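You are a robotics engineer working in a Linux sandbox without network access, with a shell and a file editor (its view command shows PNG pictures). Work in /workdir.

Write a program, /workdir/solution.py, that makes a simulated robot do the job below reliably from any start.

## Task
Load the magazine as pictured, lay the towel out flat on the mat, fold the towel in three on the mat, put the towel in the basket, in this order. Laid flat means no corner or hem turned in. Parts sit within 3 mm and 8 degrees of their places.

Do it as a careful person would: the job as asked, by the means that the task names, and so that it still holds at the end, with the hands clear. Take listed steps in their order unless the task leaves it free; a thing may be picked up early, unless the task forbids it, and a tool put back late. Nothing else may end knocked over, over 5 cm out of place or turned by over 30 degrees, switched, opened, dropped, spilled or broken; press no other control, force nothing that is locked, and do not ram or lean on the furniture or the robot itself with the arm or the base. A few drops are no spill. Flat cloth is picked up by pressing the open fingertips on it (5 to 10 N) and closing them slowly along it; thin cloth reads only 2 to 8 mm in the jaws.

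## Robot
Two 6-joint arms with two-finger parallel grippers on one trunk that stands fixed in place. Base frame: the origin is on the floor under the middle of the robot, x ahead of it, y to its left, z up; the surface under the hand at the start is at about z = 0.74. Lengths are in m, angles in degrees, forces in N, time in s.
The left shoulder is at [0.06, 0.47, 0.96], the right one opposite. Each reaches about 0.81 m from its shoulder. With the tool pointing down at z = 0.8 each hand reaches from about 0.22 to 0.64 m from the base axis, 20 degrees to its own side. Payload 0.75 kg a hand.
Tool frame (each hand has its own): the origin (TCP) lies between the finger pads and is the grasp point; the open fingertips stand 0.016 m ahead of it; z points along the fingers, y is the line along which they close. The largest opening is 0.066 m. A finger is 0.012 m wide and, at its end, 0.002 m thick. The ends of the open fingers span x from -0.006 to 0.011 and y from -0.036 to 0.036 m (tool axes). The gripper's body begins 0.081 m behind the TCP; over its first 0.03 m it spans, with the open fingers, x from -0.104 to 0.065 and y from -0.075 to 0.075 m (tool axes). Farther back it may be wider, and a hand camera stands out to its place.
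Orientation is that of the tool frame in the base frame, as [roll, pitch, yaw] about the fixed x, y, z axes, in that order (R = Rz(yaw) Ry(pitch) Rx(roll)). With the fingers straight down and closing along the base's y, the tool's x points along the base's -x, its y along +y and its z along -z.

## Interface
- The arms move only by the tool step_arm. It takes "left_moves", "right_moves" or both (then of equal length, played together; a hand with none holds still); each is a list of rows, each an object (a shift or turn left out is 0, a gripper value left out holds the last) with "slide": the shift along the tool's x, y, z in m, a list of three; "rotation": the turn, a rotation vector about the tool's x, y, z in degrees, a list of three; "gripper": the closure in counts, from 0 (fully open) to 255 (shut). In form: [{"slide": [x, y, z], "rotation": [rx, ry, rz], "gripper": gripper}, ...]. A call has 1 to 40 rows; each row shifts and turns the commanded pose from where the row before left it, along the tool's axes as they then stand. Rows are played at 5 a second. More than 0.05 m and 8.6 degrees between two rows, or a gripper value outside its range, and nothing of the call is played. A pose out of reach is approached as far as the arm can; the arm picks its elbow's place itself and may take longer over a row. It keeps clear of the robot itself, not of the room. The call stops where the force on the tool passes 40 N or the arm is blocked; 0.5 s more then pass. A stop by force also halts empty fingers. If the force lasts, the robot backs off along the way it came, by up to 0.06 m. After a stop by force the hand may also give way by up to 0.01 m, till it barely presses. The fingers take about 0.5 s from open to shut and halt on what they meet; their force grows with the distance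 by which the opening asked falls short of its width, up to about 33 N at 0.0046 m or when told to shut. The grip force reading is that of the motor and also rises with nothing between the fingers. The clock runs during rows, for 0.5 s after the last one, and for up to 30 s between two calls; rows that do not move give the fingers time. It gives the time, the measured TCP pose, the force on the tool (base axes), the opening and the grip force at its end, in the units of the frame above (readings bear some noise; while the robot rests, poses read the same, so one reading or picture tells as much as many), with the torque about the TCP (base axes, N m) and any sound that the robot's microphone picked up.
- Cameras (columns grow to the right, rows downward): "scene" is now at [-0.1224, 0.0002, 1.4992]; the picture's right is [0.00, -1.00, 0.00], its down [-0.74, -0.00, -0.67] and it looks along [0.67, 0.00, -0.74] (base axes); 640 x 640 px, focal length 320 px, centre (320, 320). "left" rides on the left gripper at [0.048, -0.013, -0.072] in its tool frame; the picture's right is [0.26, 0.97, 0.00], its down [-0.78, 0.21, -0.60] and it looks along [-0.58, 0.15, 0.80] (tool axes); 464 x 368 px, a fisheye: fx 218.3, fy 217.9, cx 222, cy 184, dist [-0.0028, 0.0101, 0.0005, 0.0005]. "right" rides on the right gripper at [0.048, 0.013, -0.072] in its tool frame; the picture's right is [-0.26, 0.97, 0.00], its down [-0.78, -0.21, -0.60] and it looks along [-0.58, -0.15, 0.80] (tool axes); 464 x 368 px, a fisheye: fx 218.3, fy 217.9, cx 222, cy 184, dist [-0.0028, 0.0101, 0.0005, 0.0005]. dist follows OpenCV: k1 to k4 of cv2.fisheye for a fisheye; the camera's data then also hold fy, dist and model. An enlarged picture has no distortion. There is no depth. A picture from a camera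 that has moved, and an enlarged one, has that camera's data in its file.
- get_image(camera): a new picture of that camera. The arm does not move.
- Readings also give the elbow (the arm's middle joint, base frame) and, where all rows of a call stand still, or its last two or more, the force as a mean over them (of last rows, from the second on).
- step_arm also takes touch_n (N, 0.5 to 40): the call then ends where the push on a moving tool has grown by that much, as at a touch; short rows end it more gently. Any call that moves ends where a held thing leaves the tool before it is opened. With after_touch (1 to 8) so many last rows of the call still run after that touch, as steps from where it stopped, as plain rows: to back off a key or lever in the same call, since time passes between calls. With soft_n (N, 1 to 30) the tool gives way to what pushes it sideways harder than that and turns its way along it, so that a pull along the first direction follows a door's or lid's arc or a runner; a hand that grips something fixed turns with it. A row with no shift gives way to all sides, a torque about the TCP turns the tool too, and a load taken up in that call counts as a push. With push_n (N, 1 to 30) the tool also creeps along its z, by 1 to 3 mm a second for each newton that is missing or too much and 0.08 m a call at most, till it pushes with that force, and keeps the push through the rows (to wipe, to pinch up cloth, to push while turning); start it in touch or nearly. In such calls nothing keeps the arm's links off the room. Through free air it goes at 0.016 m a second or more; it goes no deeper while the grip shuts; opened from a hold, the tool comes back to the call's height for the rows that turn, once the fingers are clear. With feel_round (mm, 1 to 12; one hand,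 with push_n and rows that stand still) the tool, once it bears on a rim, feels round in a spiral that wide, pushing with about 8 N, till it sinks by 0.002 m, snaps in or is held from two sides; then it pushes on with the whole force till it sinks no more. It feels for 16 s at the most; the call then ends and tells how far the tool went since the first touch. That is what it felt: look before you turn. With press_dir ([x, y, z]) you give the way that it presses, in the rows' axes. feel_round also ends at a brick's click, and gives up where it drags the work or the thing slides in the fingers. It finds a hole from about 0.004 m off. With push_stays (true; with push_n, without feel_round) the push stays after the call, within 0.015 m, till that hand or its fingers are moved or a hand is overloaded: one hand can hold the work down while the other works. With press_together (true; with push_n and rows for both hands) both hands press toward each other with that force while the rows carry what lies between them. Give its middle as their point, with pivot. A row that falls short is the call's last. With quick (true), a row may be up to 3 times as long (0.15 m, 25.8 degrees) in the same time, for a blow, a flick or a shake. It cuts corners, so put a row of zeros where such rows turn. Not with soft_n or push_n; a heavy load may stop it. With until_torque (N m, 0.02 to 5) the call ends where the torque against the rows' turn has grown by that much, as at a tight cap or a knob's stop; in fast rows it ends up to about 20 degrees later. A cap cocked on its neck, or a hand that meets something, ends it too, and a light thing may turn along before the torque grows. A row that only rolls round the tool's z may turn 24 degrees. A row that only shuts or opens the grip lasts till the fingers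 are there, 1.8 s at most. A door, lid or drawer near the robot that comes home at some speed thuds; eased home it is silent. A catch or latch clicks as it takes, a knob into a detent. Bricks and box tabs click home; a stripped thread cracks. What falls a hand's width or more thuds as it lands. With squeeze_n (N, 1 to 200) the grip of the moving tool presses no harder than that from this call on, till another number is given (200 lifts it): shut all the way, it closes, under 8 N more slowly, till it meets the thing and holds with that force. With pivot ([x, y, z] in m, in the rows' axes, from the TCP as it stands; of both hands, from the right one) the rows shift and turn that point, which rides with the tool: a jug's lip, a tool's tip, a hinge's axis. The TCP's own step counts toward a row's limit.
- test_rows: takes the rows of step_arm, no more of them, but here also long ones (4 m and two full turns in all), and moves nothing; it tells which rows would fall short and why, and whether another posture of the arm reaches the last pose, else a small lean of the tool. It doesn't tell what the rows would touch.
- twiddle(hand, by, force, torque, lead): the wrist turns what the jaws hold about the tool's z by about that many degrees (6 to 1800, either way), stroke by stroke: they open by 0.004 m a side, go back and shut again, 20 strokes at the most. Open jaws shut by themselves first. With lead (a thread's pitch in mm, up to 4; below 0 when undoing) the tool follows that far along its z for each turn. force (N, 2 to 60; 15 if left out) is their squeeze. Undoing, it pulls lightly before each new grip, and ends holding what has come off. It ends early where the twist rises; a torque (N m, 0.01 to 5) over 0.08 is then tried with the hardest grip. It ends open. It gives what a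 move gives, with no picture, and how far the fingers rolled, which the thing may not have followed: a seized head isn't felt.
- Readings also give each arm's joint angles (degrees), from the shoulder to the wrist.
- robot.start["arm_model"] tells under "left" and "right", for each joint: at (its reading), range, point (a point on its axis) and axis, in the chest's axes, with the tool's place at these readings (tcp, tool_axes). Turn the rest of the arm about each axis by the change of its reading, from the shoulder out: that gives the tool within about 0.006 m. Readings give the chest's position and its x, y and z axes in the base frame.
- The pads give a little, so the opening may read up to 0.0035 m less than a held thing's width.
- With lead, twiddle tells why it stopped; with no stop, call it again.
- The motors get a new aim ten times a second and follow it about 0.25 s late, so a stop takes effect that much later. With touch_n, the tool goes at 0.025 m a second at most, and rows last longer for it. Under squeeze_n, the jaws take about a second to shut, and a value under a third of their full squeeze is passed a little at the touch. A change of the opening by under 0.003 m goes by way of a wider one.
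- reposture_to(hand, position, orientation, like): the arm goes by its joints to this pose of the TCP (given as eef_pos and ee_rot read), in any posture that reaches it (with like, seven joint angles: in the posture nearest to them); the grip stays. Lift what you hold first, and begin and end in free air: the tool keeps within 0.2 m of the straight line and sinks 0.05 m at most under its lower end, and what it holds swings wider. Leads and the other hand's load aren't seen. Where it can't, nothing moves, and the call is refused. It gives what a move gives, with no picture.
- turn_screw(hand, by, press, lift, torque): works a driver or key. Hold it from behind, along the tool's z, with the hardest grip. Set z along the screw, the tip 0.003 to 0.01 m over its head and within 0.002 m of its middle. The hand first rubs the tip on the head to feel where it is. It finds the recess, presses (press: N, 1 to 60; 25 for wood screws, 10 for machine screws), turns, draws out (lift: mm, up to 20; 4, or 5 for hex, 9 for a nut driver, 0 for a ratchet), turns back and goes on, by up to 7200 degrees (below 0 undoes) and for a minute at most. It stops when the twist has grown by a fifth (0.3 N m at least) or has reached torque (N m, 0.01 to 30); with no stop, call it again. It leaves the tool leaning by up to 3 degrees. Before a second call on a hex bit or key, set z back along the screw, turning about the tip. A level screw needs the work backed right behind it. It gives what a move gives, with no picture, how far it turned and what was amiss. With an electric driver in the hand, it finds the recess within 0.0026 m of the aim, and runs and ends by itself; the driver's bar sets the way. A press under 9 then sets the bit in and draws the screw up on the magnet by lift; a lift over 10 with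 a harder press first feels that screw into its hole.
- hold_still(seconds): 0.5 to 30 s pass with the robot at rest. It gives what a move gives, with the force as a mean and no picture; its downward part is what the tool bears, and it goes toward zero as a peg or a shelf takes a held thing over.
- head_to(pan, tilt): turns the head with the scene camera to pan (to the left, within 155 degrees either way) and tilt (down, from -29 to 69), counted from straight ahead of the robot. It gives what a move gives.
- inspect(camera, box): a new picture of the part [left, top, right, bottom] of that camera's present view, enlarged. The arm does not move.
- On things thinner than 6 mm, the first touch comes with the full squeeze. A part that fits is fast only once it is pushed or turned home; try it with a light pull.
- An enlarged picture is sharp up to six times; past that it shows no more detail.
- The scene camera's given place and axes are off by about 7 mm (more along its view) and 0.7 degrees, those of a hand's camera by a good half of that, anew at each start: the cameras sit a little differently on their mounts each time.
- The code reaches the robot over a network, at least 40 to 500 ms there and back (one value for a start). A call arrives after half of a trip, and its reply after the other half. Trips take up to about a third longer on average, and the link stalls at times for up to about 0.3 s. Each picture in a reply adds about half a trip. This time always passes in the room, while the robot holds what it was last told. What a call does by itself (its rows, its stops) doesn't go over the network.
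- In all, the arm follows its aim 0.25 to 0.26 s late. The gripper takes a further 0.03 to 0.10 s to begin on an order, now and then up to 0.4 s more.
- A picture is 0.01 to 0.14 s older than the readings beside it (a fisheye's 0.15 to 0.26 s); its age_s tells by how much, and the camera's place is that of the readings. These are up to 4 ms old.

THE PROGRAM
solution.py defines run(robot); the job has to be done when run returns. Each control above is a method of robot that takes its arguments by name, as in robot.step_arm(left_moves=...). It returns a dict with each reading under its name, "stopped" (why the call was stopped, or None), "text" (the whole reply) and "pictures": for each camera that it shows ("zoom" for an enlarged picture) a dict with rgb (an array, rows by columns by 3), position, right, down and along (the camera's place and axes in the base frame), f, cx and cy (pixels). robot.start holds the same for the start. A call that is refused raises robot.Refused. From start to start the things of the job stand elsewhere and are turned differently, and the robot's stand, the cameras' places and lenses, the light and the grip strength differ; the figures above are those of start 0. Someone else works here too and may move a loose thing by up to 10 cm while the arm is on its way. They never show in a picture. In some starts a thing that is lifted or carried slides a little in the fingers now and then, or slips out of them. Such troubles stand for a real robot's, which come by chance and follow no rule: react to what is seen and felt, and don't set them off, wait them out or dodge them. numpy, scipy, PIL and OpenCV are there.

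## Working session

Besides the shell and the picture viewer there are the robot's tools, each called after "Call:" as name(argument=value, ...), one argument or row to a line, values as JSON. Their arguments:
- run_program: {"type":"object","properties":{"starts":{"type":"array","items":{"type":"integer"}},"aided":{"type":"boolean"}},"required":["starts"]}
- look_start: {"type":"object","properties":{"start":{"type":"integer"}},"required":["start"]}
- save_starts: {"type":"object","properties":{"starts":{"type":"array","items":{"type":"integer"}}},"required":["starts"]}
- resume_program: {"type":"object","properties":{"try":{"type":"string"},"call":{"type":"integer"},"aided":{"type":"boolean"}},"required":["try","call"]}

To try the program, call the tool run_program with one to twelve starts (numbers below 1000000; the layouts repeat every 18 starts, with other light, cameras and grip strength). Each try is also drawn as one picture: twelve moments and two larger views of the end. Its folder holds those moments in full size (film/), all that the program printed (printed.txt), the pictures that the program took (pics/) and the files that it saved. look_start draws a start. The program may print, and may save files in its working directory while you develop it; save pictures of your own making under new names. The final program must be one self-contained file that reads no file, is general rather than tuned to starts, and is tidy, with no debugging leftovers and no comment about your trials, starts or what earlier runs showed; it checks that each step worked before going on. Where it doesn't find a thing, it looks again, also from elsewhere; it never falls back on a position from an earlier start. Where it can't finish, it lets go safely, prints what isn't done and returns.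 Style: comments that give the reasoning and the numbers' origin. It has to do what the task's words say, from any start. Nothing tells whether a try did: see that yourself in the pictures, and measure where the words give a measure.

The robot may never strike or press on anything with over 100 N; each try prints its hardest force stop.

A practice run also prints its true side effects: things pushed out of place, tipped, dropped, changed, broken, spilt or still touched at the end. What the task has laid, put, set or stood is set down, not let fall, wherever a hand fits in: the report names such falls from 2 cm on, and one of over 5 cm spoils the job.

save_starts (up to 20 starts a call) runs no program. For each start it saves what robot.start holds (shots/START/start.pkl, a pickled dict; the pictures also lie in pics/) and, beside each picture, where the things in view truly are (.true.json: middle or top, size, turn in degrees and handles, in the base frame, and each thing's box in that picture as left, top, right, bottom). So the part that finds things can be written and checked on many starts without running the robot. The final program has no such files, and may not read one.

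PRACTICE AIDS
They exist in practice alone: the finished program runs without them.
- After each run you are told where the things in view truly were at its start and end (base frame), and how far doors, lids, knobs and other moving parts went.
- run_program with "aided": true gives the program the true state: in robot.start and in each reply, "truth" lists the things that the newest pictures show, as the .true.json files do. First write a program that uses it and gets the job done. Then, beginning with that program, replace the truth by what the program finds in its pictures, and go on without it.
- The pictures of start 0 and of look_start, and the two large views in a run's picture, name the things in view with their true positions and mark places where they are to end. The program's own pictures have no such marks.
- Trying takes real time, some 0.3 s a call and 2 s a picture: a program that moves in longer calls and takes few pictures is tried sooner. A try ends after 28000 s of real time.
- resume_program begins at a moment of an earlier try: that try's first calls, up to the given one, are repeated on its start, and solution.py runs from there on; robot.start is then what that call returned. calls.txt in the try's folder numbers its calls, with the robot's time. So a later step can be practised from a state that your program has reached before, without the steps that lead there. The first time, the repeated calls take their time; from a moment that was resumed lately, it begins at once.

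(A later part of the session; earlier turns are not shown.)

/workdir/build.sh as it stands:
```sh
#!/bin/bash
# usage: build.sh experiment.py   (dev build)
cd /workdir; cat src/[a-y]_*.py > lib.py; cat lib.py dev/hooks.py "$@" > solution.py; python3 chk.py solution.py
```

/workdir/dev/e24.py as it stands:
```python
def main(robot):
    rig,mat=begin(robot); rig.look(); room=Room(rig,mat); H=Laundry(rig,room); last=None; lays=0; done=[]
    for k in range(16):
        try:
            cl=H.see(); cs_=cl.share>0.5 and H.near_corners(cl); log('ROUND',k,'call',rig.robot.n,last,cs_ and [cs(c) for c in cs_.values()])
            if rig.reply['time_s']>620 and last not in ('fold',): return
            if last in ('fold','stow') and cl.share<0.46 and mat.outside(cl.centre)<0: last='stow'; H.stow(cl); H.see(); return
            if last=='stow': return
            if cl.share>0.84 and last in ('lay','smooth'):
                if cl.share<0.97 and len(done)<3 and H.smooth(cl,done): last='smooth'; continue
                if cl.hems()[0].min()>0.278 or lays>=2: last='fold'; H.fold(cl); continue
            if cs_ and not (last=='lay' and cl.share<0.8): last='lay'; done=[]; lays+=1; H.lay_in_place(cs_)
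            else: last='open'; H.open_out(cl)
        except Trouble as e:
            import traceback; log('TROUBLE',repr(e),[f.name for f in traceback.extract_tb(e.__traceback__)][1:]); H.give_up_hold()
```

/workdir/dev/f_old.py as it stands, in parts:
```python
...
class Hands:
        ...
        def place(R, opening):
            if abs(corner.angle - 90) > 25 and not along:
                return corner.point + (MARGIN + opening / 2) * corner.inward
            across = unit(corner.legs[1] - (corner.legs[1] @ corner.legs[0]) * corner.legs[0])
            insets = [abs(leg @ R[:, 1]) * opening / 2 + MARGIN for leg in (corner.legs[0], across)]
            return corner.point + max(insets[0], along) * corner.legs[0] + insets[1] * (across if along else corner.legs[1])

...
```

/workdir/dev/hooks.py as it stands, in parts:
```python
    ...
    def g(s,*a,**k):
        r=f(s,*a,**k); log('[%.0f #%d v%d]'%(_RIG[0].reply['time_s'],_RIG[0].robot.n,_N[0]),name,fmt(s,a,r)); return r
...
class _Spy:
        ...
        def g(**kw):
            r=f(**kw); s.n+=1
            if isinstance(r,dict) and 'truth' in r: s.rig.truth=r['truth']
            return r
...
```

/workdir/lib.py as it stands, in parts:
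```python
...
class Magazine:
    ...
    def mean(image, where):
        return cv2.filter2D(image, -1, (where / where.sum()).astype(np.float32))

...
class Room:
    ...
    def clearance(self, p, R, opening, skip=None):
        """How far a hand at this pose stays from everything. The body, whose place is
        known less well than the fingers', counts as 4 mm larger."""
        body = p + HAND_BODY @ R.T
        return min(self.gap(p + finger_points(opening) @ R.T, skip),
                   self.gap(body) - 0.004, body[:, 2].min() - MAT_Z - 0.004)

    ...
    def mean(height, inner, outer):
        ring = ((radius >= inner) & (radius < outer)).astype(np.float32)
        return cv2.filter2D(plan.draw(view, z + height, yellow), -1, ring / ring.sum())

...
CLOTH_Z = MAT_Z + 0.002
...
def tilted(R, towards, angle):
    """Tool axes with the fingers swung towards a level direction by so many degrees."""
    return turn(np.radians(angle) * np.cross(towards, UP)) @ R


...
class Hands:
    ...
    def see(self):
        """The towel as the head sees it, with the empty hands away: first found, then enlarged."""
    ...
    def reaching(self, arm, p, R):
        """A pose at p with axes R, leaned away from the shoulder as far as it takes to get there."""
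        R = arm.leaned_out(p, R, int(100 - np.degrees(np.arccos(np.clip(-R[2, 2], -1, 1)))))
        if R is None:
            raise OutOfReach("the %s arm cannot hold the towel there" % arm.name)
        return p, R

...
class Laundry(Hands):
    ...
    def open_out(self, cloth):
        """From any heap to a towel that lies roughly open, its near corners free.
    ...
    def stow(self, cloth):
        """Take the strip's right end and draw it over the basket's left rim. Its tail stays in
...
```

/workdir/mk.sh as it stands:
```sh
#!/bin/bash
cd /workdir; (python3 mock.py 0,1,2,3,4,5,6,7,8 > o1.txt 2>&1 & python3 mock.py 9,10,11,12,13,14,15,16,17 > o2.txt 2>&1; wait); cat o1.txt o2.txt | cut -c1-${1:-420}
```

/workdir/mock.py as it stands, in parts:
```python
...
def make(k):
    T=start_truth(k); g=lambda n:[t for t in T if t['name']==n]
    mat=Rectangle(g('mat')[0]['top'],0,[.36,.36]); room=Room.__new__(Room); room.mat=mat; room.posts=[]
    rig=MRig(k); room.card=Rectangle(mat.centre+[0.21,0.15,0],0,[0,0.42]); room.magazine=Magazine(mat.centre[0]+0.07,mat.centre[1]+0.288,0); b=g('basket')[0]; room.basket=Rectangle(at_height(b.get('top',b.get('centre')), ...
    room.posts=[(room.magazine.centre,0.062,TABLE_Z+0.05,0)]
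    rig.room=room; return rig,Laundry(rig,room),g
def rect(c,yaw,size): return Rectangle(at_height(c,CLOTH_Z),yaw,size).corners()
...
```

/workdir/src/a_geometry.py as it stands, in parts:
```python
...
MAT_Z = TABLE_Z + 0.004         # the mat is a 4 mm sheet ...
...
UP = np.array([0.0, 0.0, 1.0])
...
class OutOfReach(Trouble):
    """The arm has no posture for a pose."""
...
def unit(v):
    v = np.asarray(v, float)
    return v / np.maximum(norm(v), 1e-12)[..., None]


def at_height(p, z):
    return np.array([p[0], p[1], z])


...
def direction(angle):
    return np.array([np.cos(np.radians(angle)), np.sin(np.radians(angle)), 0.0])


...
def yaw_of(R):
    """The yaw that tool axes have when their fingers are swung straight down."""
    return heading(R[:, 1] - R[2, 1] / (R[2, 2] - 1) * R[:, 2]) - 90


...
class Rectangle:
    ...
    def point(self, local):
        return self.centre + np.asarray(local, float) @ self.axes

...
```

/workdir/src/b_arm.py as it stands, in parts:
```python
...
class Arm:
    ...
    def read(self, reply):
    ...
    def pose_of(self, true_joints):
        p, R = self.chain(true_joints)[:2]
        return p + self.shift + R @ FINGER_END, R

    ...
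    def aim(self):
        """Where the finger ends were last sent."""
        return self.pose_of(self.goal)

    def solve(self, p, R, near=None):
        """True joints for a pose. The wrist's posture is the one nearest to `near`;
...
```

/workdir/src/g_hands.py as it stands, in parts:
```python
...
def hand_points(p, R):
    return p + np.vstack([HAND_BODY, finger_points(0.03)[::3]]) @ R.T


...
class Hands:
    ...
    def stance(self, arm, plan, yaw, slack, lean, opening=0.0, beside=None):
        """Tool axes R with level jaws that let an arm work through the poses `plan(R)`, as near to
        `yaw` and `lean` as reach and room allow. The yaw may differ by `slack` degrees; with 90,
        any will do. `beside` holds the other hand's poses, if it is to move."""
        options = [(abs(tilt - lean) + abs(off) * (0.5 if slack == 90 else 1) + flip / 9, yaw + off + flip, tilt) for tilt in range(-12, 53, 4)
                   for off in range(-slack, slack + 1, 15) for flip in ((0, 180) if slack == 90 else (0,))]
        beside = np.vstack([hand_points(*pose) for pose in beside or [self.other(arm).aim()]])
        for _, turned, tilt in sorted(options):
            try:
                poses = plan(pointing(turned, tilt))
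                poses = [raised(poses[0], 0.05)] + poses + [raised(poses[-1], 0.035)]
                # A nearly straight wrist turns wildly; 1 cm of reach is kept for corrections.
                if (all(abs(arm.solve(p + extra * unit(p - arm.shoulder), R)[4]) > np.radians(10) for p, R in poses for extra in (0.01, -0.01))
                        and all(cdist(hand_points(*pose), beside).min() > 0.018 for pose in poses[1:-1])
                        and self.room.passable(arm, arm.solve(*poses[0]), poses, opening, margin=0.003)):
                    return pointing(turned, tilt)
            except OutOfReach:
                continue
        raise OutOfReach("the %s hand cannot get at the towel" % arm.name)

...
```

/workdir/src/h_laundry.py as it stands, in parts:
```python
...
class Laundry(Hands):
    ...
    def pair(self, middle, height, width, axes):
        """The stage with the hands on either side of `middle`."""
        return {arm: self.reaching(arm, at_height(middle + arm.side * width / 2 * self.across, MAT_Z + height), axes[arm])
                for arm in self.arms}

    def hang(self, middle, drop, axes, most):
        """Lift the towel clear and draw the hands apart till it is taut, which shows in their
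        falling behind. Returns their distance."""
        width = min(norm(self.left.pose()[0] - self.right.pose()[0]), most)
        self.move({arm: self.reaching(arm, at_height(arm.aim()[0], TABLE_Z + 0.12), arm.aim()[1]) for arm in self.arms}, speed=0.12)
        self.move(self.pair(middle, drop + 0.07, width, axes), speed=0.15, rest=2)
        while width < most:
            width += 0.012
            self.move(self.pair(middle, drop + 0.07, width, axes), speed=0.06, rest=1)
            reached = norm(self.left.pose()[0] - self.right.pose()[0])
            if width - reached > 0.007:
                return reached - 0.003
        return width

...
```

```bash
cd /workdir && cat mock.py dev/hooks.py; cat pst.py sh.py
```

```text
import sys,traceback,time
from dv import *
import lib; lib.log=lib.tt=lambda *a:None
class MRig(Rig):
    def __init__(s,k):
        st=pickle.load(open('shots/%d/start.pkl'%k,'rb'))
        class R0: start=st
        Rig.__init__(s,R0); s.head=View(st['pictures']['scene']); s.scene=s.head; s.poly=None; s.t=0; s.minclear=9; s.notes=[]
        for a in s.arms: a.goal=a.solve(*parked(a)); a.joints=a.goal.copy()
    def play(s,steps,persist=False):
        for st in steps:
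            for a,(j,o) in st.items():
                p,R=a.pose_of(j)
                if abs(j[4])<np.radians(5) and np.abs(j-a.goal)[3]>0.08: s.notes.append('sing '+a.name[0]+' '+[f.name for f in traceback.extract_stack()][-4])
                a.goal=j; a.joints=j.copy()
                if o is not None: a.opening=max(o,0.002)
                low=0.006*abs(R[2,0])+(a.opening/2)*abs(R[2,1])
                if p[2]-low<MAT_Z+0.0035:
                    try: a.joints=a.solve(at_height(p,MAT_Z+0.0035+low),R,j)
                    except OutOfReach: pass
                c=s.room.clearance(p,R,a.opening)
                if c<-0.002: s.notes.append('hit %s %s %.0f'%(a.name[0],[f.name for f in traceback.extract_stack()][-4],c*1e3//5*5))
            d=cdist(hand_points(*s.left.aim())[::2],hand_points(*s.right.aim())[::2]).min()
            if d<0.012: s.notes.append('hands '+[f.name for f in traceback.extract_stack()][-4])
        s.t+=len(steps)*0.2+0.8
    def render(s,v):
        v.rgb=np.full((640,640,3),120,np.uint8); P=np.array(s.poly); P=np.vstack([np.linspace(a,b,20) for a,b in zip(P,np.roll(P,-1,0))])
        cv2.fillPoly(v.rgb,[(v.project(P)*16).astype(np.int32)],(200,60,50),cv2.LINE_AA,4); return v
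    def look(s,arm=None): import copy; s.scene=s.render(copy.copy(s.head)); return s.scene
    def above(s,c,half):
        return s.render(View(dict(rgb=np.zeros((2,2,3)),position=at_height(c,MAT_Z+1),right=[0,-1,0],down=[-1,0,0],along=[0,0,-1],f=300/half,cx=320,cy=320)))
    def look_over(s,c,half): return s.above(c,half)
    def look_at(s,p): return None
    def close_up(s,arm,p,r): return s.above(p,r)
def make(k):
    T=start_truth(k); g=lambda n:[t for t in T if t['name']==n]
    mat=Rectangle(g('mat')[0]['top'],0,[.36,.36]); room=Room.__new__(Room); room.mat=mat; room.posts=[]
    rig=MRig(k); room.card=Rectangle(mat.centre+[0.21,0.15,0],0,[0,0.42]); room.magazine=Magazine(mat.centre[0]+0.07,mat.centre[1]+0.288,0); b=g('basket')[0]; room.basket=Rectangle(at_height(b.get('top',b.get('centre')),TABLE_Z),b['turn'] if 'turn' in b else b['yaw'],BASKET_SIZE)
    room.posts=[(room.magazine.centre,0.062,TABLE_Z+0.05,0)]
    rig.room=room; return rig,Laundry(rig,room),g
def rect(c,yaw,size): return Rectangle(at_height(c,CLOTH_Z),yaw,size).corners()
def step(rig,H,name,f):
    t=rig.t; c=time.time()
    try: f()
    except Trouble as e:
        rig.notes.append('%s: %s %s'%(name,e,[f.name for f in traceback.extract_tb(e.__traceback__)][2:5])); H.give_up_hold()
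    return '%s %.0f/%.0f'%(name,rig.t-t,time.time()-c)
if __name__=='__main__':
  for k in map(int,sys.argv[1].split(',')):
    rig,H,g=make(k); out=[]; tw=np.array(np.mean(g('towel')[0]['own_corners'],0)); rng=np.random.default_rng(k)
    rig.poly=rect(tw,rng.uniform(0,90),[.17,.17]); t0,l0=H.trail,H.lay_away; n=[0]
    def trail(i):
        t0(i); A=at_height(H.right.aim()[0],CLOTH_Z); d=direction(90+rng.uniform(0,20)); e=np.cross(UP,d); rig.poly=[A-0.02*d,A+0.26*d+0.09*e,A+0.35*d,A+0.26*d-0.09*e]
    def lay_away(*a):
        l0(*a); A,Q=[at_height(x.aim()[0],CLOTH_Z) for x in (H.right,H.left)]; n[0]+=1
        if n[0]%2: rig.poly=[A,Q,(A+Q)/2-[0.225,0,0]]
        else: rig.poly=rect((A+Q)/2-[0.135,0,0],rng.uniform(-10,10),[.29,.29])
    H.trail,H.lay_away=trail,lay_away
    out.append(step(rig,H,'open',lambda:H.open_out(H.see())))
    out.append(step(rig,H,'place',lambda:H.lay_in_place(H.near_corners(H.see()))) if n[0]==2 else '')
    rig.poly=rect(H.place.centre,1,[.296,.275]); out.append(step(rig,H,'smooth',lambda:H.smooth(H.see(),[])))
    rig.poly=rect(H.place.centre,1,[.275,.296]); out.append(step(rig,H,'smooth',lambda:H.smooth(H.see(),[])))
    rig.poly=rect(H.place.centre,1,[.296,.296]); out.append(step(rig,H,'fold',lambda:H.fold(H.see())))
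    rig.poly=rect(H.place.point([-0.095,0]),1,[.115,.296]); out.append(step(rig,H,'stow',lambda:H.stow(H.see())))
    print(k,H.mat.centre[:2],' '.join(out),sorted(set(rig.notes)),flush=True)

# ---- development hooks (not part of the final program) ----
import pickle, time, base64, zlib
np.set_printoptions(precision=4,suppress=True,linewidth=170)
_N=[0]; LAGS=[]
def log(*a):
    with open('log.txt','a') as f: print(*a,file=f)
def mm(x): return (np.asarray(x)*1e3).round(1)
def trace(cls,name,fmt=lambda s,a,r:r):
    f=getattr(cls,name)
    def g(s,*a,**k):
        r=f(s,*a,**k); log('[%.0f #%d v%d]'%(_RIG[0].reply['time_s'],_RIG[0].robot.n,_N[0]),name,fmt(s,a,r)); return r
    setattr(cls,name,g)
_RIG=[None]
def _wrap():
    c0=Rig._correct
    def corr(self,view,arm):
        v=c0(self,view,arm); _N[0]+=1
        d={k:x for k,x in v.__dict__.items()}; d['rgb']=cv2.imencode('.png',v.rgb[...,::-1])[1]
        d['cam']=arm.name if arm else 'scene'; d['poses']={a.name:a.pose() for a in self.arms}; d['open']={a.name:a.opening for a in self.arms}
        import traceback; d['who']=[f.name for f in traceback.extract_stack()[-7:-1]]
        d['t']=self.reply['time_s']; d['truth']=getattr(self,'truth',None); v.n=_N[0]
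        pickle.dump(d,open('v%03d.pkl'%_N[0],'wb')); return v
    Rig._correct=corr
    t0=Rig.take
    def take(self,r):
        if 'truth' in r: self.truth=r['truth']
        odd={k:x for k,x in r.items() if not k.startswith(('left_','right_','chest','head','time','left joints','right joints','text','truth','pictures')) and x}
        odd={k:x for k,x in odd.items() if not k.startswith(('stopped ','stops so')) and 'stops so far' not in k}
        if odd: log('  [%.0f]'%r['time_s'],str(odd)[:260])
        return t0(self,r)
    Rig.take=take
_wrap()
def dump_state(rig,mat):
    pickle.dump(dict(head=rig.head_fix,mat=(mat.centre,mat.yaw),arms={a.name:(a.offsets,a.shift,a.mount) for a in rig.arms}),open('state.pkl','wb'))
def show(rig,arm,tag=''):
    p,R=arm.pose(); q,Q=arm.aim()
    log('  [%.0f]'%rig.reply['time_s'],tag,arm.name,p.round(4),'err',((p-q)*1e3).round(1),np.degrees(turn_vector(R@Q.T)).round(1),'F',arm.force,'w',arm.opening)
def truth(rig,name):
    return [t for t in rig.truth if t['name']==name]
def run(robot):
    t0=time.time()
    try: main(robot)
    except Exception as e:
        import traceback; log(traceback.format_exc()); print('EXC',repr(e),[f.name for f in traceback.extract_tb(e.__traceback__)][2:])
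    finally:
        pickle.dump(LAGS,open('lags.pkl','wb')); print('wall',round(time.time()-t0))
def towel_truth(rig):
    t=truth(rig,'towel'); return (np.array(t[0]['own_corners'])+rig.tshift,t[0]['lies_open']) if t else (None,None)
def begin(robot):
    rig=Rig(robot); mat=calibrate(rig); dump_state(rig,mat)
    if 'truth' in robot.start: rig.tshift=mat.centre-[x for x in robot.start['truth'] if x['name']=='mat'][0]['top']
    return rig,mat
_c0=Rig.look; _e0=Rig.enlarge
class _Spy:
    def __init__(s,robot,rig): s.r=robot; s.rig=rig; s.n=0
    def __getattr__(s,k):
        f=getattr(s.r,k)
        if not callable(f) or k=='Refused': return f
        def g(**kw):
            r=f(**kw); s.n+=1
            if isinstance(r,dict) and 'truth' in r: s.rig.truth=r['truth']
            return r
        return g
_i0=Rig.__init__
def _init(self,robot): _i0(self,robot); _RIG[0]=self; self.robot=_Spy(robot,self)
Rig.__init__=_init
def resume(robot,run):
    """state of an earlier run is embedded by build.sh as STATE"""
    st,model,tm=pickle.loads(zlib.decompress(base64.b64decode(STATE)))
    class R0:
        Refused=robot.Refused
        def __getattr__(s,k): return getattr(robot,k)
    r=R0(); r.start=dict(robot.hold_still(seconds=0.5)); r.start['arm_model']=model
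    r.start['pictures']={n:robot.get_image(camera=n)['pictures'][n] for n in ('left','right')}
    rig=Rig(r); rig.head_fix=st['head']; mat=Rectangle(st['mat'][0],st['mat'][1],[0.36,0.36]); rig.tshift=mat.centre-tm
    for a in rig.arms:
        a.offsets,a.shift,a.mount=st['arms'][a.name]; a.goal=a.joints+a.offsets; rig.anchor(a)
    dump_state(rig,mat); rig.look()
    return rig,mat
import sys,re,glob
for d in sorted(glob.glob('runs/%s_start*'%sys.argv[1])):
    L=open(d+'/log.txt').read().replace('np.float64','').split('\n'); out=[]; pr=None
    for l in L:
        if ' press ' in l: pr=re.findall(r"'(\w)', \(([-\d.]+)\), \(([-\d.]+)\)",l)
        if ' pinch ' in l:
            for m,p in zip(re.findall(r'(\w)\w+ at \[ ?([-\d.]+) +([-\d.]+) *\] close (\S+) lean (\d+) open (\d+) -> ([\d.]+)',l),pr):
                out.append('%s%s/%s h%s b%s %s'%(m[0],m[5],m[4],p[1],p[2],'FAIL' if float(m[6])<0.8 else m[6]))
    print(d[5:],sum('FAIL' in o for o in out),'/',len(out),' | '.join(out)[:int(sys.argv[2])])
import sys
from dv import *
# usage: sh.py RUN starts cols w who,... [first] [last]
run=sys.argv[1]; starts=sys.argv[2].split(','); cols=int(sys.argv[3]); w=int(sys.argv[4]); whos=sys.argv[5].split(',')
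first=int(sys.argv[6]) if len(sys.argv)>6 else 0; last=int(sys.argv[7]) if len(sys.argv)>7 else None
ims=[]
for s in starts:
    r=f'{run}_start{s}'; V=[v for v in views(r) if any(x in v.who for x in whos) and not ('see' in v.who and 'look' in v.who)]
    for v in V:
        t=[t for t in (v.truth or []) if t['name']=='towel']
        if t: mark(v,np.array(t[0]['own_corners'])+shift_of(r),r=5)
    out=V[first:last]
    ims+=out+[np.zeros((10,10,3),np.uint8)]*(-len(out)%cols if len(starts)<7 and len(out)>2 else 0)
sheet(ims,cols=cols,w=w)
```

```bash
cd /workdir && ./build.sh dev/tr_tow.py dev/e24.py; ./mk.sh 300; cat src/c_calibration.py | sed -n 1,206p
```

```text
undefined STATE 2208
0 [ 0.52  -0.025] open 110/1 place 68/1 smooth 29/0 smooth 31/0 fold 42/1 stow 47/0 []
1 [ 0.42  -0.025] open 112/1 place 68/1 smooth 29/0 smooth 29/0 fold 40/1 stow 50/1 ['hands hang']
2 [ 0.47  -0.175] open 112/2 place 71/1 smooth 29/0 smooth 29/1 fold 43/1 stow 52/1 ['sing r hover']
3 [ 0.47  -0.075] open 112/1 place 68/1 smooth 30/0 smooth 29/0 fold 42/1 stow 50/1 []
4 [0.52  0.025] open 111/1 place 69/1 smooth 28/0 smooth 30/0 fold 42/1 stow 48/0 []
5 [ 0.42  -0.125] open 113/2 place 71/1 smooth 31/0 smooth 30/0 fold 41/1 stow 55/1 ['hit r press -10', 'hit r press -5', 'sing r press', 'sing r stow']
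6 [ 0.42  -0.125] open 111/1 place 70/1 smooth 30/0 smooth 29/0 fold 41/1 stow 55/1 ['hit r press -10', 'hit r press -5', 'sing r press', 'sing r stow']
7 [ 0.42  -0.025] open 110/1 place 68/1 smooth 29/0 smooth 29/0 fold 40/1 stow 49/1 ['hands hang']
8 [ 0.42  -0.125] open 111/1 place 71/1 smooth 30/0 smooth 30/0 fold 41/1 stow 56/1 ['hit r press -10', 'hit r press -5', 'sing r press', 'sing r stow']
9 [ 0.47  -0.025] open 112/1 place 69/1 smooth 28/0 smooth 29/0 fold 40/1 stow 49/1 []
10 [ 0.42  -0.025] open 108/1 place 70/1 smooth 29/0 smooth 29/0 fold 40/1 stow 50/1 []
11 [ 0.42  -0.025] open 112/1 place 70/1 smooth 30/0 smooth 30/0 fold 40/1 stow 49/1 []
12 [ 0.57  -0.075] open 112/2 place 67/1 smooth 29/0 smooth 30/1 fold 43/1 stow 47/1 []
13 [ 0.42  -0.125] open 112/1 place 69/1 smooth 30/0 smooth 29/0 fold 41/1 stow 56/1 ['hit r press -10', 'hit r press -5', 'sing r press', 'sing r stow']
14 [ 0.42  -0.125] open 111/1 place 71/1 smooth 30/0 smooth 29/0 fold 41/1 stow 56/1 ['hit r press -10', 'hit r press -5', 'sing r press', 'sing r stow']
15 [ 0.52  -0.025] open 110/1 place 68/1 smooth 28/0 smooth 29/0 fold 42/1 stow 48/0 []
16 [ 0.47  -0.075] open 112/1 place 70/1 smooth 30/0 smooth 29/0 fold 42/1 stow 49/0 []
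17 [ 0.42  -0.125] open 112/1 place 71/1 smooth 30/0 smooth 29/0 fold 41/1 stow 55/1 ['hit r press -10', 'hit r press -5', 'sing r press', 'sing r stow']


# ----------------------------------------------------------------------------
# Calibration on the mat
# ----------------------------------------------------------------------------

def mat_region(view, seeds):
    """Pixels of the mat's colour that hang together with the seed points, or None."""
    image = blur(view.rgb, 0.8)
    pixels = view.project(seeds)
    pixels = pixels[view.inside(pixels, 2)]
    r, g, b = sample(image, pixels).T
    greenish = (g > 1.03 * r) & (g > 0.88 * b) & (g > 60)
    if greenish.sum() < 5:
        return None
    # Colours are compared with the seeds' in logarithms, which cancels light and colour cast.
    ratio = np.log(image + 4) - np.log(np.median(sample(image, pixels[greenish]), axis=0) + 4)
    light = ratio.mean(2)
    alike = (np.abs(light) < 0.25) & (norm(ratio - light[..., None]) < 0.06)
    count, labels = cv2.connectedComponents(cv2.morphologyEx(alike.astype(np.uint8), cv2.MORPH_OPEN, disc(1)))
    hits = np.bincount(labels[tuple(np.round(pixels).astype(int).T[::-1])], minlength=count)
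    hits[0] = 0
    return np.isin(labels, np.flatnonzero(hits >= max(3, 0.1 * hits.max()))) if hits.max() >= 3 else None


def mat_edge_bearings(view, mat):
    """Rays to the places where the mat borders on the table, to a fraction of a pixel."""
    steps = np.linspace(-0.13, 0.13, 9)
    region = mat_region(view, mat.point([[a, b] for a in steps for b in steps]))
    if region is None:
        return np.zeros((0, 3))
    pixels = np.vstack(outlines(region)).astype(float)
    soft = blur(region, 2)
    outward = -unit(sample(np.dstack([cv2.Sobel(soft, -1, 1, 0), cv2.Sobel(soft, -1, 0, 1)]), pixels))
    along = np.arange(-4, 6.01, 0.25)
    profile = sample(blur(view.rgb, 0.8), pixels[:, None] + along[:, None] * outward[:, None])
    inner, outer = profile[:, :5].mean(1), profile[:, -5:].mean(1)
    # The table is a darker grey; black fingers or the red towel only hide the edge.
    table = (outer[:, 1] > 0.3 * inner[:, 1]) & (outer[:, 1] < 0.85 * inner[:, 1]) & (outer[:, 0] < 1.25 * outer[:, 1])
    slope = profile[:, :-2, 1] - profile[:, 2:, 1]
    weight = np.maximum(slope - 0.5 * slope.max(1, keepdims=True), 0) ** 2
    offset = weight @ along[1:-1] / (weight.sum(1) + 1e-9)
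    return view.bearings((pixels + offset[:, None] * outward)[table][::3])


def off_the_sides(bearings, p, R, mat):
    """Angle of each ray from each of the mat's four sides, for a camera at p, R."""
    corners = mat.corners() - p
    return bearings @ R.T @ unit(np.cross(corners, np.roll(corners, -1, 0))).T


def fit_camera_to_mat(view, mat):
    """The camera pose that lays the seen edges on the mat's sides: (p, R, rays, their sides)."""
    bearings = mat_edge_bearings(view, mat)
    if len(bearings) < 40:
        return None

    def misses(x):
        return off_the_sides(bearings, view.p + x[:3], turn(x[3:]) @ view.R, mat) * view.f[0]

    x, every = np.zeros(6), np.arange(len(bearings))
    for tolerance in (20, 10, 5, 2, 1, 0.5):            # pixels
        sides = np.abs(misses(x)).argmin(1)
        x = least_squares(lambda x: np.r_[0.5 * robust(misses(x)[every, sides] / tolerance), x[:3] / 0.02, x[3:] / 0.07],
                          x, method="lm").x
    good = np.abs(misses(x)[every, sides]) < 0.8
    if good.mean() < 0.6 or np.sum(np.bincount(sides[good], minlength=4) >= 8) < 3:
        return None
    return view.p + x[:3], turn(x[3:]) @ view.R, bearings[good], sides[good]


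def find_mat(view):
    """The mat in a picture of the head's camera, as a rectangle, or None."""
    plan = Plan([0.55, 0.0], 0.55, 0.005)
    top = blur(plan.draw(view, MAT_Z), 1) + 4
    r, g, b = np.moveaxis(top, 2, 0)
    # The mat is the largest patch that is both greener and lighter than the table, and plain.
    green = np.clip(np.log(g * g / (r * b)), -0.3, 0.3) + 0.3 * np.log(np.minimum(g, 150))
    rough = np.minimum(np.abs(cv2.Laplacian(np.log(g), -1)), 0.1)
    side = int(0.3 / plan.cell)
    score = cv2.blur(green - 5 * rough, (side, side), borderType=cv2.BORDER_CONSTANT)
    centre = plan.points(cv2.minMaxLoc(score)[3], MAT_Z)
    steps = np.linspace(-0.1, 0.1, 7)
    region = mat_region(view, centre + [[a, b, 0] for a in steps for b in steps])
    if region is None:
        return None
    middle, size, yaw = cv2.minAreaRect(view.on_plane(outlines(region)[0], MAT_Z)[:, :2].astype(np.float32))
    if np.abs(np.array(size) - MAT_SIDE).max() > 0.04:
        return None
    return Rectangle(at_height(middle, MAT_Z), wrap(yaw, 90), [MAT_SIDE, MAT_SIDE])


def calibrate_head(rig):
    """Find the mat and correct the head's camera so that it shows a level square of the
    right size. From here on the mat defines the coordinates."""
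    for pan, tilt in ((0, 52), (-8, 46), (8, 58)):
        rig.take(rig.robot.head_to(pan=pan, tilt=tilt))
        mat = find_mat(rig.look())
        if mat is None:
            continue
        view = rig.look_over(mat.centre, 0.22)
        fit = fit_camera_to_mat(view, mat)
        if fit is not None:
            rig.head_fix = fit[0] - view.p, fit[1] @ view.R.T
            rig.look()
            return mat
    raise Trouble("the mat was not found")


def finger_end_bearings(view, arm):
    """Rays to the short near edge of each finger's end, seen dark against the mat, with the
    edges' places in the tool's axes. The end is 12 mm wide and 2 mm thick (robot's data)."""
    green = blur(view.rgb[..., 1], 0.7)
    threshold = (np.percentile(green, 80) + np.percentile(green, 10)) / 2
    fine = cv2.resize(green, None, fx=4, fy=4, interpolation=cv2.INTER_CUBIC)
    pixels = (np.vstack(outlines(fine < threshold)) + 0.5) / 4 - 0.5
    tcp, R = arm.tcp
    eye, rays = R.T @ (view.raw[0] - tcp), view.bearings(pixels) @ (R.T @ view.raw[1]).T
    points = eye + rays * ((FINGER_END[2] - eye[2]) / rays[:, 2])[:, None]
    found = []
    for sign in (-1, 1):
        edge = FINGER_END + [0.0058, sign * (arm.opening / 2 + 0.001), 0]
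        near = np.flatnonzero((np.abs(points[:, 1] - edge[1]) < 0.011) & (np.abs(points[:, 0] - edge[0]) < 0.016))
        if len(near) == 0:
            return []
        top = near[points[near, 0] > points[near, 0].max() - 0.0004]
        if np.ptp(points[top, 1]) > 0.004:
            return []
        middle = [points[top, 0].mean(), (points[top, 1].min() + points[top, 1].max()) / 2, FINGER_END[2]]
        found.append((unit(view.raw[1].T @ R @ (middle - eye)), view.raw[1].T @ (tcp + R @ edge - view.raw[0])))
    return found


def calibrate_arm(rig, arm, mat):
    """Fit the joints' offsets and the camera's mount to views of the mat and of the fingers."""
    s = arm.side
    sightings, fingers = [], []

    def sight():
        view = rig.look(arm)
        fit = fit_camera_to_mat(view, mat)
        if fit is not None:
            sightings.append((view.raw, fit[2], fit[3]))

    def misses(x):
        errors = x[:6], x[6:9], x[9:]
        parts = [off_the_sides(rays, *arm.place_camera(*raw, errors), mat)[np.arange(len(rays)), sides] * 218
                 for raw, rays, sides in sightings]
        return parts, [(unit(turn(x[12:]).T @ (edge - x[9:12])) - ray) * 218 for ray, edge in fingers]

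    def solve():
        # The priors are the sizes of the errors that the robot's data give.
        spread = np.r_[np.radians([2, 1.5, 1.5, 4, 4, 4]), 0.008, 0.008, 0.002, [0.005] * 3, [0.008] * 3]
        x = np.r_[arm.offsets, arm.shift, arm.mount]
        for tolerance in (5, 0.5):
            def residuals(x):
                edges, ends = misses(x)
                return np.concatenate([0.5 * robust(e / tolerance) for e in edges] + [e / 0.1 for e in ends] + [x / spread])
            x = least_squares(residuals, x, method="lm").x
        arm.goal = arm.goal + x[:6] - arm.offsets
        arm.offsets, arm.shift, arm.mount = x[:6], x[6:9], x[9:]
        return np.median(np.abs(np.concatenate(misses(x)[0])))

    # Stations over the robot's half of the mat, clear of the card behind it. They spread over
    # reach, height and the turn of the wrist: x and y from the mat's middle, z, yaw, lean, roll.
    stations = [(-0.14, 0.08, 0.87, -10, 0, 0), (-0.08, 0.06, 0.80, -30, 0, 0), (-0.10, 0.05, 0.97, 20, 5, 12),
                (-0.08, 0.24, 0.98, -75, -5, -10), (-0.03, 0.22, 0.90, -85, 0, 0), (-0.19, 0.12, 0.90, -15, 15, -12),
                (-0.12, 0.14, 1.02, -50, -12, 10), (-0.08, 0.12, 0.89, -110, 0, 0), (-0.14, 0.2, 1.05, -30, 5, 0),
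                (-0.12, 0.1, 0.94, 40, 0, 0)]
    for x, y, z, yaw, lean, roll in stations:
        p = at_height(mat.centre + [x, s * y, 0], z)
        R = arm.leaned_out(p, pointing(s * yaw, lean) @ turn([np.radians(s * roll), 0, 0]))
        if R is None:
            continue
        rig.go(arm, p, R, swing=True, speed=0.25, opening=0.05, rest=2)
        if z > 0.85:
            sight()
        else:
            # Low over the mat, both finger ends stand out against it.
            for opening in (0.06, 0.025):
                rig.grip(arm, opening, rest=3)
                fingers += finger_end_bearings(rig.enlarge([110, 60, 334, 284], arm), arm)
        if len(sightings) >= 7:
            break
    if len(sightings) < 4 or len(fingers) < 2 or solve() > 0.6:
        raise Trouble("the %s arm could not be calibrated" % arm.name)


def parked(arm):
    """A pose high up at the side, where an arm hides nothing of the table from the head."""
    return np.array([0.22, arm.side * 0.57, 1.08]), pointing(0)


def park(rig, *arms):
    rig.move({arm: [parked(arm)] for arm in arms}, swing=True, speed=0.25)


def calibrate(rig):
    for arm in rig.arms:
        rig.anchor(arm)
    park(rig, *rig.arms)
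    mat = calibrate_head(rig)
    for arm in rig.arms:
        calibrate_arm(rig, arm, mat)
        park(rig, arm)
    return mat
```

```bash
cd /workdir && cat > t23.py <<'E'
from mock import *
import sys
k=int(sys.argv[1]); rig,H,g=make(k)
p0=rig.play
def play(steps,persist=False):
    p0(steps,persist); a=rig.right
    print([f.name for f in traceback.extract_stack()][-5:-2],len(steps),np.degrees(a.goal).round(),a.aim()[0].round(3),round(rig.room.clearance(*a.aim(),a.opening)*1e3))
rig.play=play
rig.poly=rect(H.place.point([-0.095,0]),1,[.115,.296]); H.stow(H.see())
E
python3 t23.py 5
```

```text
['stow', 'hover', 'travel'] 20 [ 54.  -1. 141. -58.  24. 107.] [ 0.317 -0.235  0.85 ] 33
['hover', 'travel', 'go'] 6 [ 54.   9. 142. -85.  20. 136.] [ 0.317 -0.235  0.802] 33
['level', 'press', 'move'] 22 [ 53.  18. 144.  58. -21.  -6.] [ 0.317 -0.235  0.762] 23
['level', 'press', 'move'] 2 [ 53.  18. 144.  57. -21.  -4.] [ 0.317 -0.235  0.76 ] 23
['level', 'press', 'move'] 2 [ 53.  19. 144.  56. -22.  -3.] [ 0.317 -0.235  0.758] 22
['level', 'press', 'move'] 2 [ 53.  19. 144.  55. -22.  -2.] [ 0.317 -0.235  0.755] 22
['pinch', 'level', 'move'] 5 [ 56.  20. 141.  78. -23. -25.] [ 0.317 -0.236  0.756] 22
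['stow', 'pinch', 'move'] 2 [ 55.  20. 142.  70. -22. -17.] [ 0.317 -0.235  0.754] 22
['stow', 'pinch', 'move'] 7 [ 54.  21. 143.  51. -22.   4.] [ 0.317 -0.222  0.754] 22
['stow', 'pinch', 'move'] 8 [ 50.  23. 147.  18. -30.  37.] [ 0.317 -0.214  0.754] 10
['stow', 'pinch', 'move'] 5 [ 50.  23. 147.  18. -30.  37.] [ 0.317 -0.214  0.754] 10
['stow', 'pinch', 'move'] 3 [ 50.  17. 147.  21. -25.  34.] [ 0.317 -0.214  0.774] 23
['<module>', 'stow', 'move'] 5 [ 51.   4. 145.  52. -13.   3.] [ 0.317 -0.204  0.834] 33
['<module>', 'stow', 'move'] 34 [ 25.   7.  79. -12.  64.  23.] [ 0.531 -0.291  1.084] 232
['<module>', 'stow', 'move'] 29 [-25.  35. 101.  46.  22. -70.] [ 0.562 -0.642  0.769] 23
['stow', 'let_go', 'move'] 2 [-25.  38. 101.  50.  20. -75.] [ 0.562 -0.642  0.752] 15
['stow', 'let_go', 'move'] 3 [-25.  38. 101.  50.  20. -75.] [ 0.562 -0.642  0.752] 15
['let_go', 'rise', 'move'] 3 [-25.  33. 101.  41.  24. -64.] [ 0.562 -0.642  0.792] 30
```

```bash
cd /workdir && python3 - <<'E'
import re
s=open('src/g_hands.py').read()
old=s[s.index("                # A nearly straight wrist turns wildly"):s.index("                        and all(cdist(hand_points(*pose), beside)")]
new='''                # The wrist must keep one posture, as it turns wildly where it is nearly straight.
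                # 1 cm of reach is kept for corrections.
                roll, bend = np.degrees([arm.solve(p + extra * unit(p - arm.shoulder), R)[3:5] for p, R in poses for extra in (0.01, -0.01)]).T
                if (np.abs(roll).max() < 85 and (bend * np.sign(bend[0])).min() > 10
'''
s=s.replace(old,new); open('src/g_hands.py','w').write(s)
E
./build.sh dev/tr_tow.py dev/e24.py
cat > t23.py <<'E'
from mock import *
import sys
k=int(sys.argv[1]); rig,H,g=make(k)
p0=rig.play
def play(steps,persist=False):
    d=min(cdist(hand_points(*rig.left.pose_of(st.get(rig.left,(rig.left.goal,))[0])),hand_points(*rig.right.pose_of(st.get(rig.right,(rig.right.goal,))[0]))).min() for st in steps)
    p0(steps,persist)
    if d<0.03: print([f.name for f in traceback.extract_stack()][-6:-2],len(steps),[(a.aim()[0].round(3),round(yaw_of(a.aim()[1]))) for a in rig.arms],round(d*1e3))
rig.play=play
tw=np.array(np.mean(g('towel')[0]['own_corners'],0)); rng=np.random.default_rng(k)
rig.poly=rect(tw,rng.uniform(0,90),[.17,.17]); t0,l0=H.trail,H.lay_away; n=[0]
def trail(i):
    t0(i); A=at_height(H.right.aim()[0],CLOTH_Z); d=direction(90+rng.uniform(0,20)); e=np.cross(UP,d); rig.poly=[A-0.02*d,A+0.26*d+0.09*e,A+0.35*d,A+0.26*d-0.09*e]
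def lay_away(*a):
    l0(*a); A,Q=[at_height(x.aim()[0],CLOTH_Z) for x in (H.right,H.left)]; n[0]+=1
    if n[0]%2: rig.poly=[A,Q,(A+Q)/2-[0.225,0,0]]
    else: rig.poly=rect((A+Q)/2-[0.135,0,0],rng.uniform(-10,10),[.29,.29])
H.trail,H.lay_away=trail,lay_away
H.open_out(H.see()); print(np.degrees(rig.left.limits).round().tolist())
E
python3 t23.py 1; python3 t23.py 7;  ./mk.sh 300 | grep -v '\[\]'
```

```text
undefined STATE 2210
['take', 'hover', 'travel', 'go'] 4 [(array([0.375, 0.001, 0.798]), -55), (array([ 0.56 , -0.165,  0.759]), -233)] 25
['pinch', 'level', 'press', 'move'] 4 [(array([0.375, 0.   , 0.758]), -56), (array([ 0.56 , -0.165,  0.759]), -233)] 24
['pinch', 'level', 'press', 'move'] 2 [(array([0.375, 0.   , 0.753]), -56), (array([ 0.56 , -0.165,  0.759]), -233)] 24
['pinch', 'level', 'press', 'move'] 2 [(array([0.375, 0.   , 0.748]), -56), (array([ 0.56 , -0.165,  0.759]), -233)] 25
['pinch', 'level', 'press', 'move'] 2 [(array([0.375, 0.   , 0.743]), -56), (array([ 0.56 , -0.165,  0.759]), -233)] 24
['take', 'pinch', 'level', 'move'] 4 [(array([0.375, 0.   , 0.742]), -55), (array([ 0.56 , -0.165,  0.759]), -233)] 22
['open_out', 'take', 'pinch', 'move'] 2 [(array([0.375, 0.   , 0.741]), -55), (array([ 0.56 , -0.165,  0.759]), -233)] 22
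['open_out', 'take', 'pinch', 'move'] 12 [(array([0.394, 0.013, 0.741]), -55), (array([ 0.56 , -0.165,  0.759]), -233)] 22
['open_out', 'take', 'pinch', 'move'] 4 [(array([0.394, 0.013, 0.768]), -55), (array([ 0.56 , -0.165,  0.759]), -233)] 22
['lay_away', 'lay_away', 'hang', 'move'] 5 [(array([0.394, 0.013, 0.86 ]), -55), (array([ 0.56 , -0.165,  0.86 ]), -233)] 21
['lay_away', 'lay_away', 'hang', 'move'] 12 [(array([0.358, 0.102, 1.074]), -98), (array([ 0.358, -0.142,  1.074]), 84)] 3
['lay_away', 'lay_away', 'hang', 'move'] 2 [(array([0.358, 0.108, 1.074]), -98), (array([ 0.358, -0.148,  1.074]), 84)] 18
['lay_away', 'lay_away', 'hang', 'move'] 2 [(array([0.358, 0.114, 1.074]), -98), (array([ 0.358, -0.154,  1.074]), 84)] 30
[[-175.0, 175.0], [-104.0, 70.0], [23.0, 178.0], [-175.0, 175.0], [-105.0, 126.0], [-175.0, 175.0]]
['open_out', 'take', 'pinch', 'move'] 12 [(array([0.394, 0.013, 0.741]), -55), (array([ 0.56 , -0.165,  0.759]), -247)] 21
['open_out', 'take', 'pinch', 'move'] 4 [(array([0.394, 0.013, 0.768]), -55), (array([ 0.56 , -0.165,  0.759]), -247)] 21
['lay_away', 'lay_away', 'hang', 'move'] 5 [(array([0.394, 0.013, 0.86 ]), -55), (array([ 0.56 , -0.165,  0.86 ]), -247)] 19
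['lay_away', 'lay_away', 'hang', 'move'] 12 [(array([0.358, 0.102, 1.074]), -98), (array([ 0.358, -0.142,  1.074]), 70)] 7
['lay_away', 'lay_away', 'hang', 'move'] 2 [(array([0.358, 0.108, 1.074]), -98), (array([ 0.358, -0.148,  1.074]), 70)] 18
['lay_away', 'lay_away', 'hang', 'move'] 2 [(array([0.358, 0.114, 1.074]), -98), (array([ 0.358, -0.154,  1.074]), 70)] 29
[[-175.0, 175.0], [-104.0, 70.0], [23.0, 178.0], [-175.0, 175.0], [-105.0, 126.0], [-175.0, 175.0]]
1 [ 0.42  -0.025] open 112/1 place 68/1 smooth 29/0 smooth 29/0 fold 40/1 stow 50/1 ['hands hang']
2 [ 0.47  -0.175] open 112/2 place 71/1 smooth 29/0 smooth 29/1 fold 43/1 stow 52/1 ['sing r hover']
7 [ 0.42  -0.025] open 110/1 place 68/1 smooth 29/0 smooth 29/0 fold 40/1 stow 49/0 ['hands hang']
```

```bash
cd /workdir && python3 - <<'E'
s=open('src/h_laundry.py').read()
old=s[s.index('        """The stage with the hands on either side of `middle`."""'):s.index("    def hang(")]
new='''        """The stage with the hands on either side of `middle`, their bodies leaned apart if need be."""
        for tilt in range(0, 41, 5):
            stage = {arm: self.reaching(arm, at_height(middle + arm.side * width / 2 * self.across, MAT_Z + height),
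                                        tilted(axes[arm], -arm.side * self.across, tilt)) for arm in self.arms}
            if cdist(*(hand_points(*pose) for pose in stage.values())).min() > 0.025:
                return stage
        raise OutOfReach("the hands are in each other's way")

'''
s=s.replace(old,new); open('src/h_laundry.py','w').write(s)
E
./build.sh dev/tr_tow.py dev/e24.py;  ./mk.sh 300 | grep -v '\[\]'
```

```text
undefined STATE 2214
1 [ 0.42  -0.025] open 112/1 place 68/1 smooth 29/0 smooth 29/0 fold 40/1 stow 50/1 ['hands hang']
2 [ 0.47  -0.175] open 112/1 place 71/1 smooth 29/0 smooth 29/1 fold 43/1 stow 52/0 ['sing r hover']
7 [ 0.42  -0.025] open 110/1 place 68/1 smooth 29/0 smooth 29/0 fold 40/0 stow 49/0 ['hands hang']
```

```bash
cd /workdir && python3 t23.py 1 | tail -7
```

```text
['open_out', 'take', 'pinch', 'move'] 2 [(array([0.375, 0.   , 0.741]), -55), (array([ 0.56 , -0.165,  0.759]), -233)] 22
['open_out', 'take', 'pinch', 'move'] 12 [(array([0.394, 0.013, 0.741]), -55), (array([ 0.56 , -0.165,  0.759]), -233)] 22
['open_out', 'take', 'pinch', 'move'] 4 [(array([0.394, 0.013, 0.768]), -55), (array([ 0.56 , -0.165,  0.759]), -233)] 22
['lay_away', 'lay_away', 'hang', 'move'] 5 [(array([0.394, 0.013, 0.86 ]), -55), (array([ 0.56 , -0.165,  0.86 ]), -233)] 21
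['lay_away', 'lay_away', 'hang', 'move'] 12 [(array([0.358, 0.102, 1.074]), -98), (array([ 0.358, -0.142,  1.074]), 84)] 8
['lay_away', 'lay_away', 'hang', 'move'] 2 [(array([0.358, 0.114, 1.074]), -98), (array([ 0.358, -0.154,  1.074]), 84)] 30
[[-175.0, 175.0], [-104.0, 70.0], [23.0, 178.0], [-175.0, 175.0], [-105.0, 126.0], [-175.0, 175.0]]
```

```bash
cd /workdir && sed -i 's/for pose in stage.values())).min() > 0.025:/for pose in stage.values())).min() > 0.04:/' src/h_laundry.py && ./build.sh dev/tr_tow.py dev/e24.py;  ./mk.sh 300 | grep -v '\[\]'
```

```text
undefined STATE 2214
2 [ 0.47  -0.175] open 112/1 place 71/1 smooth 29/0 smooth 29/1 fold 43/1 stow 52/1 ['sing r hover']
```

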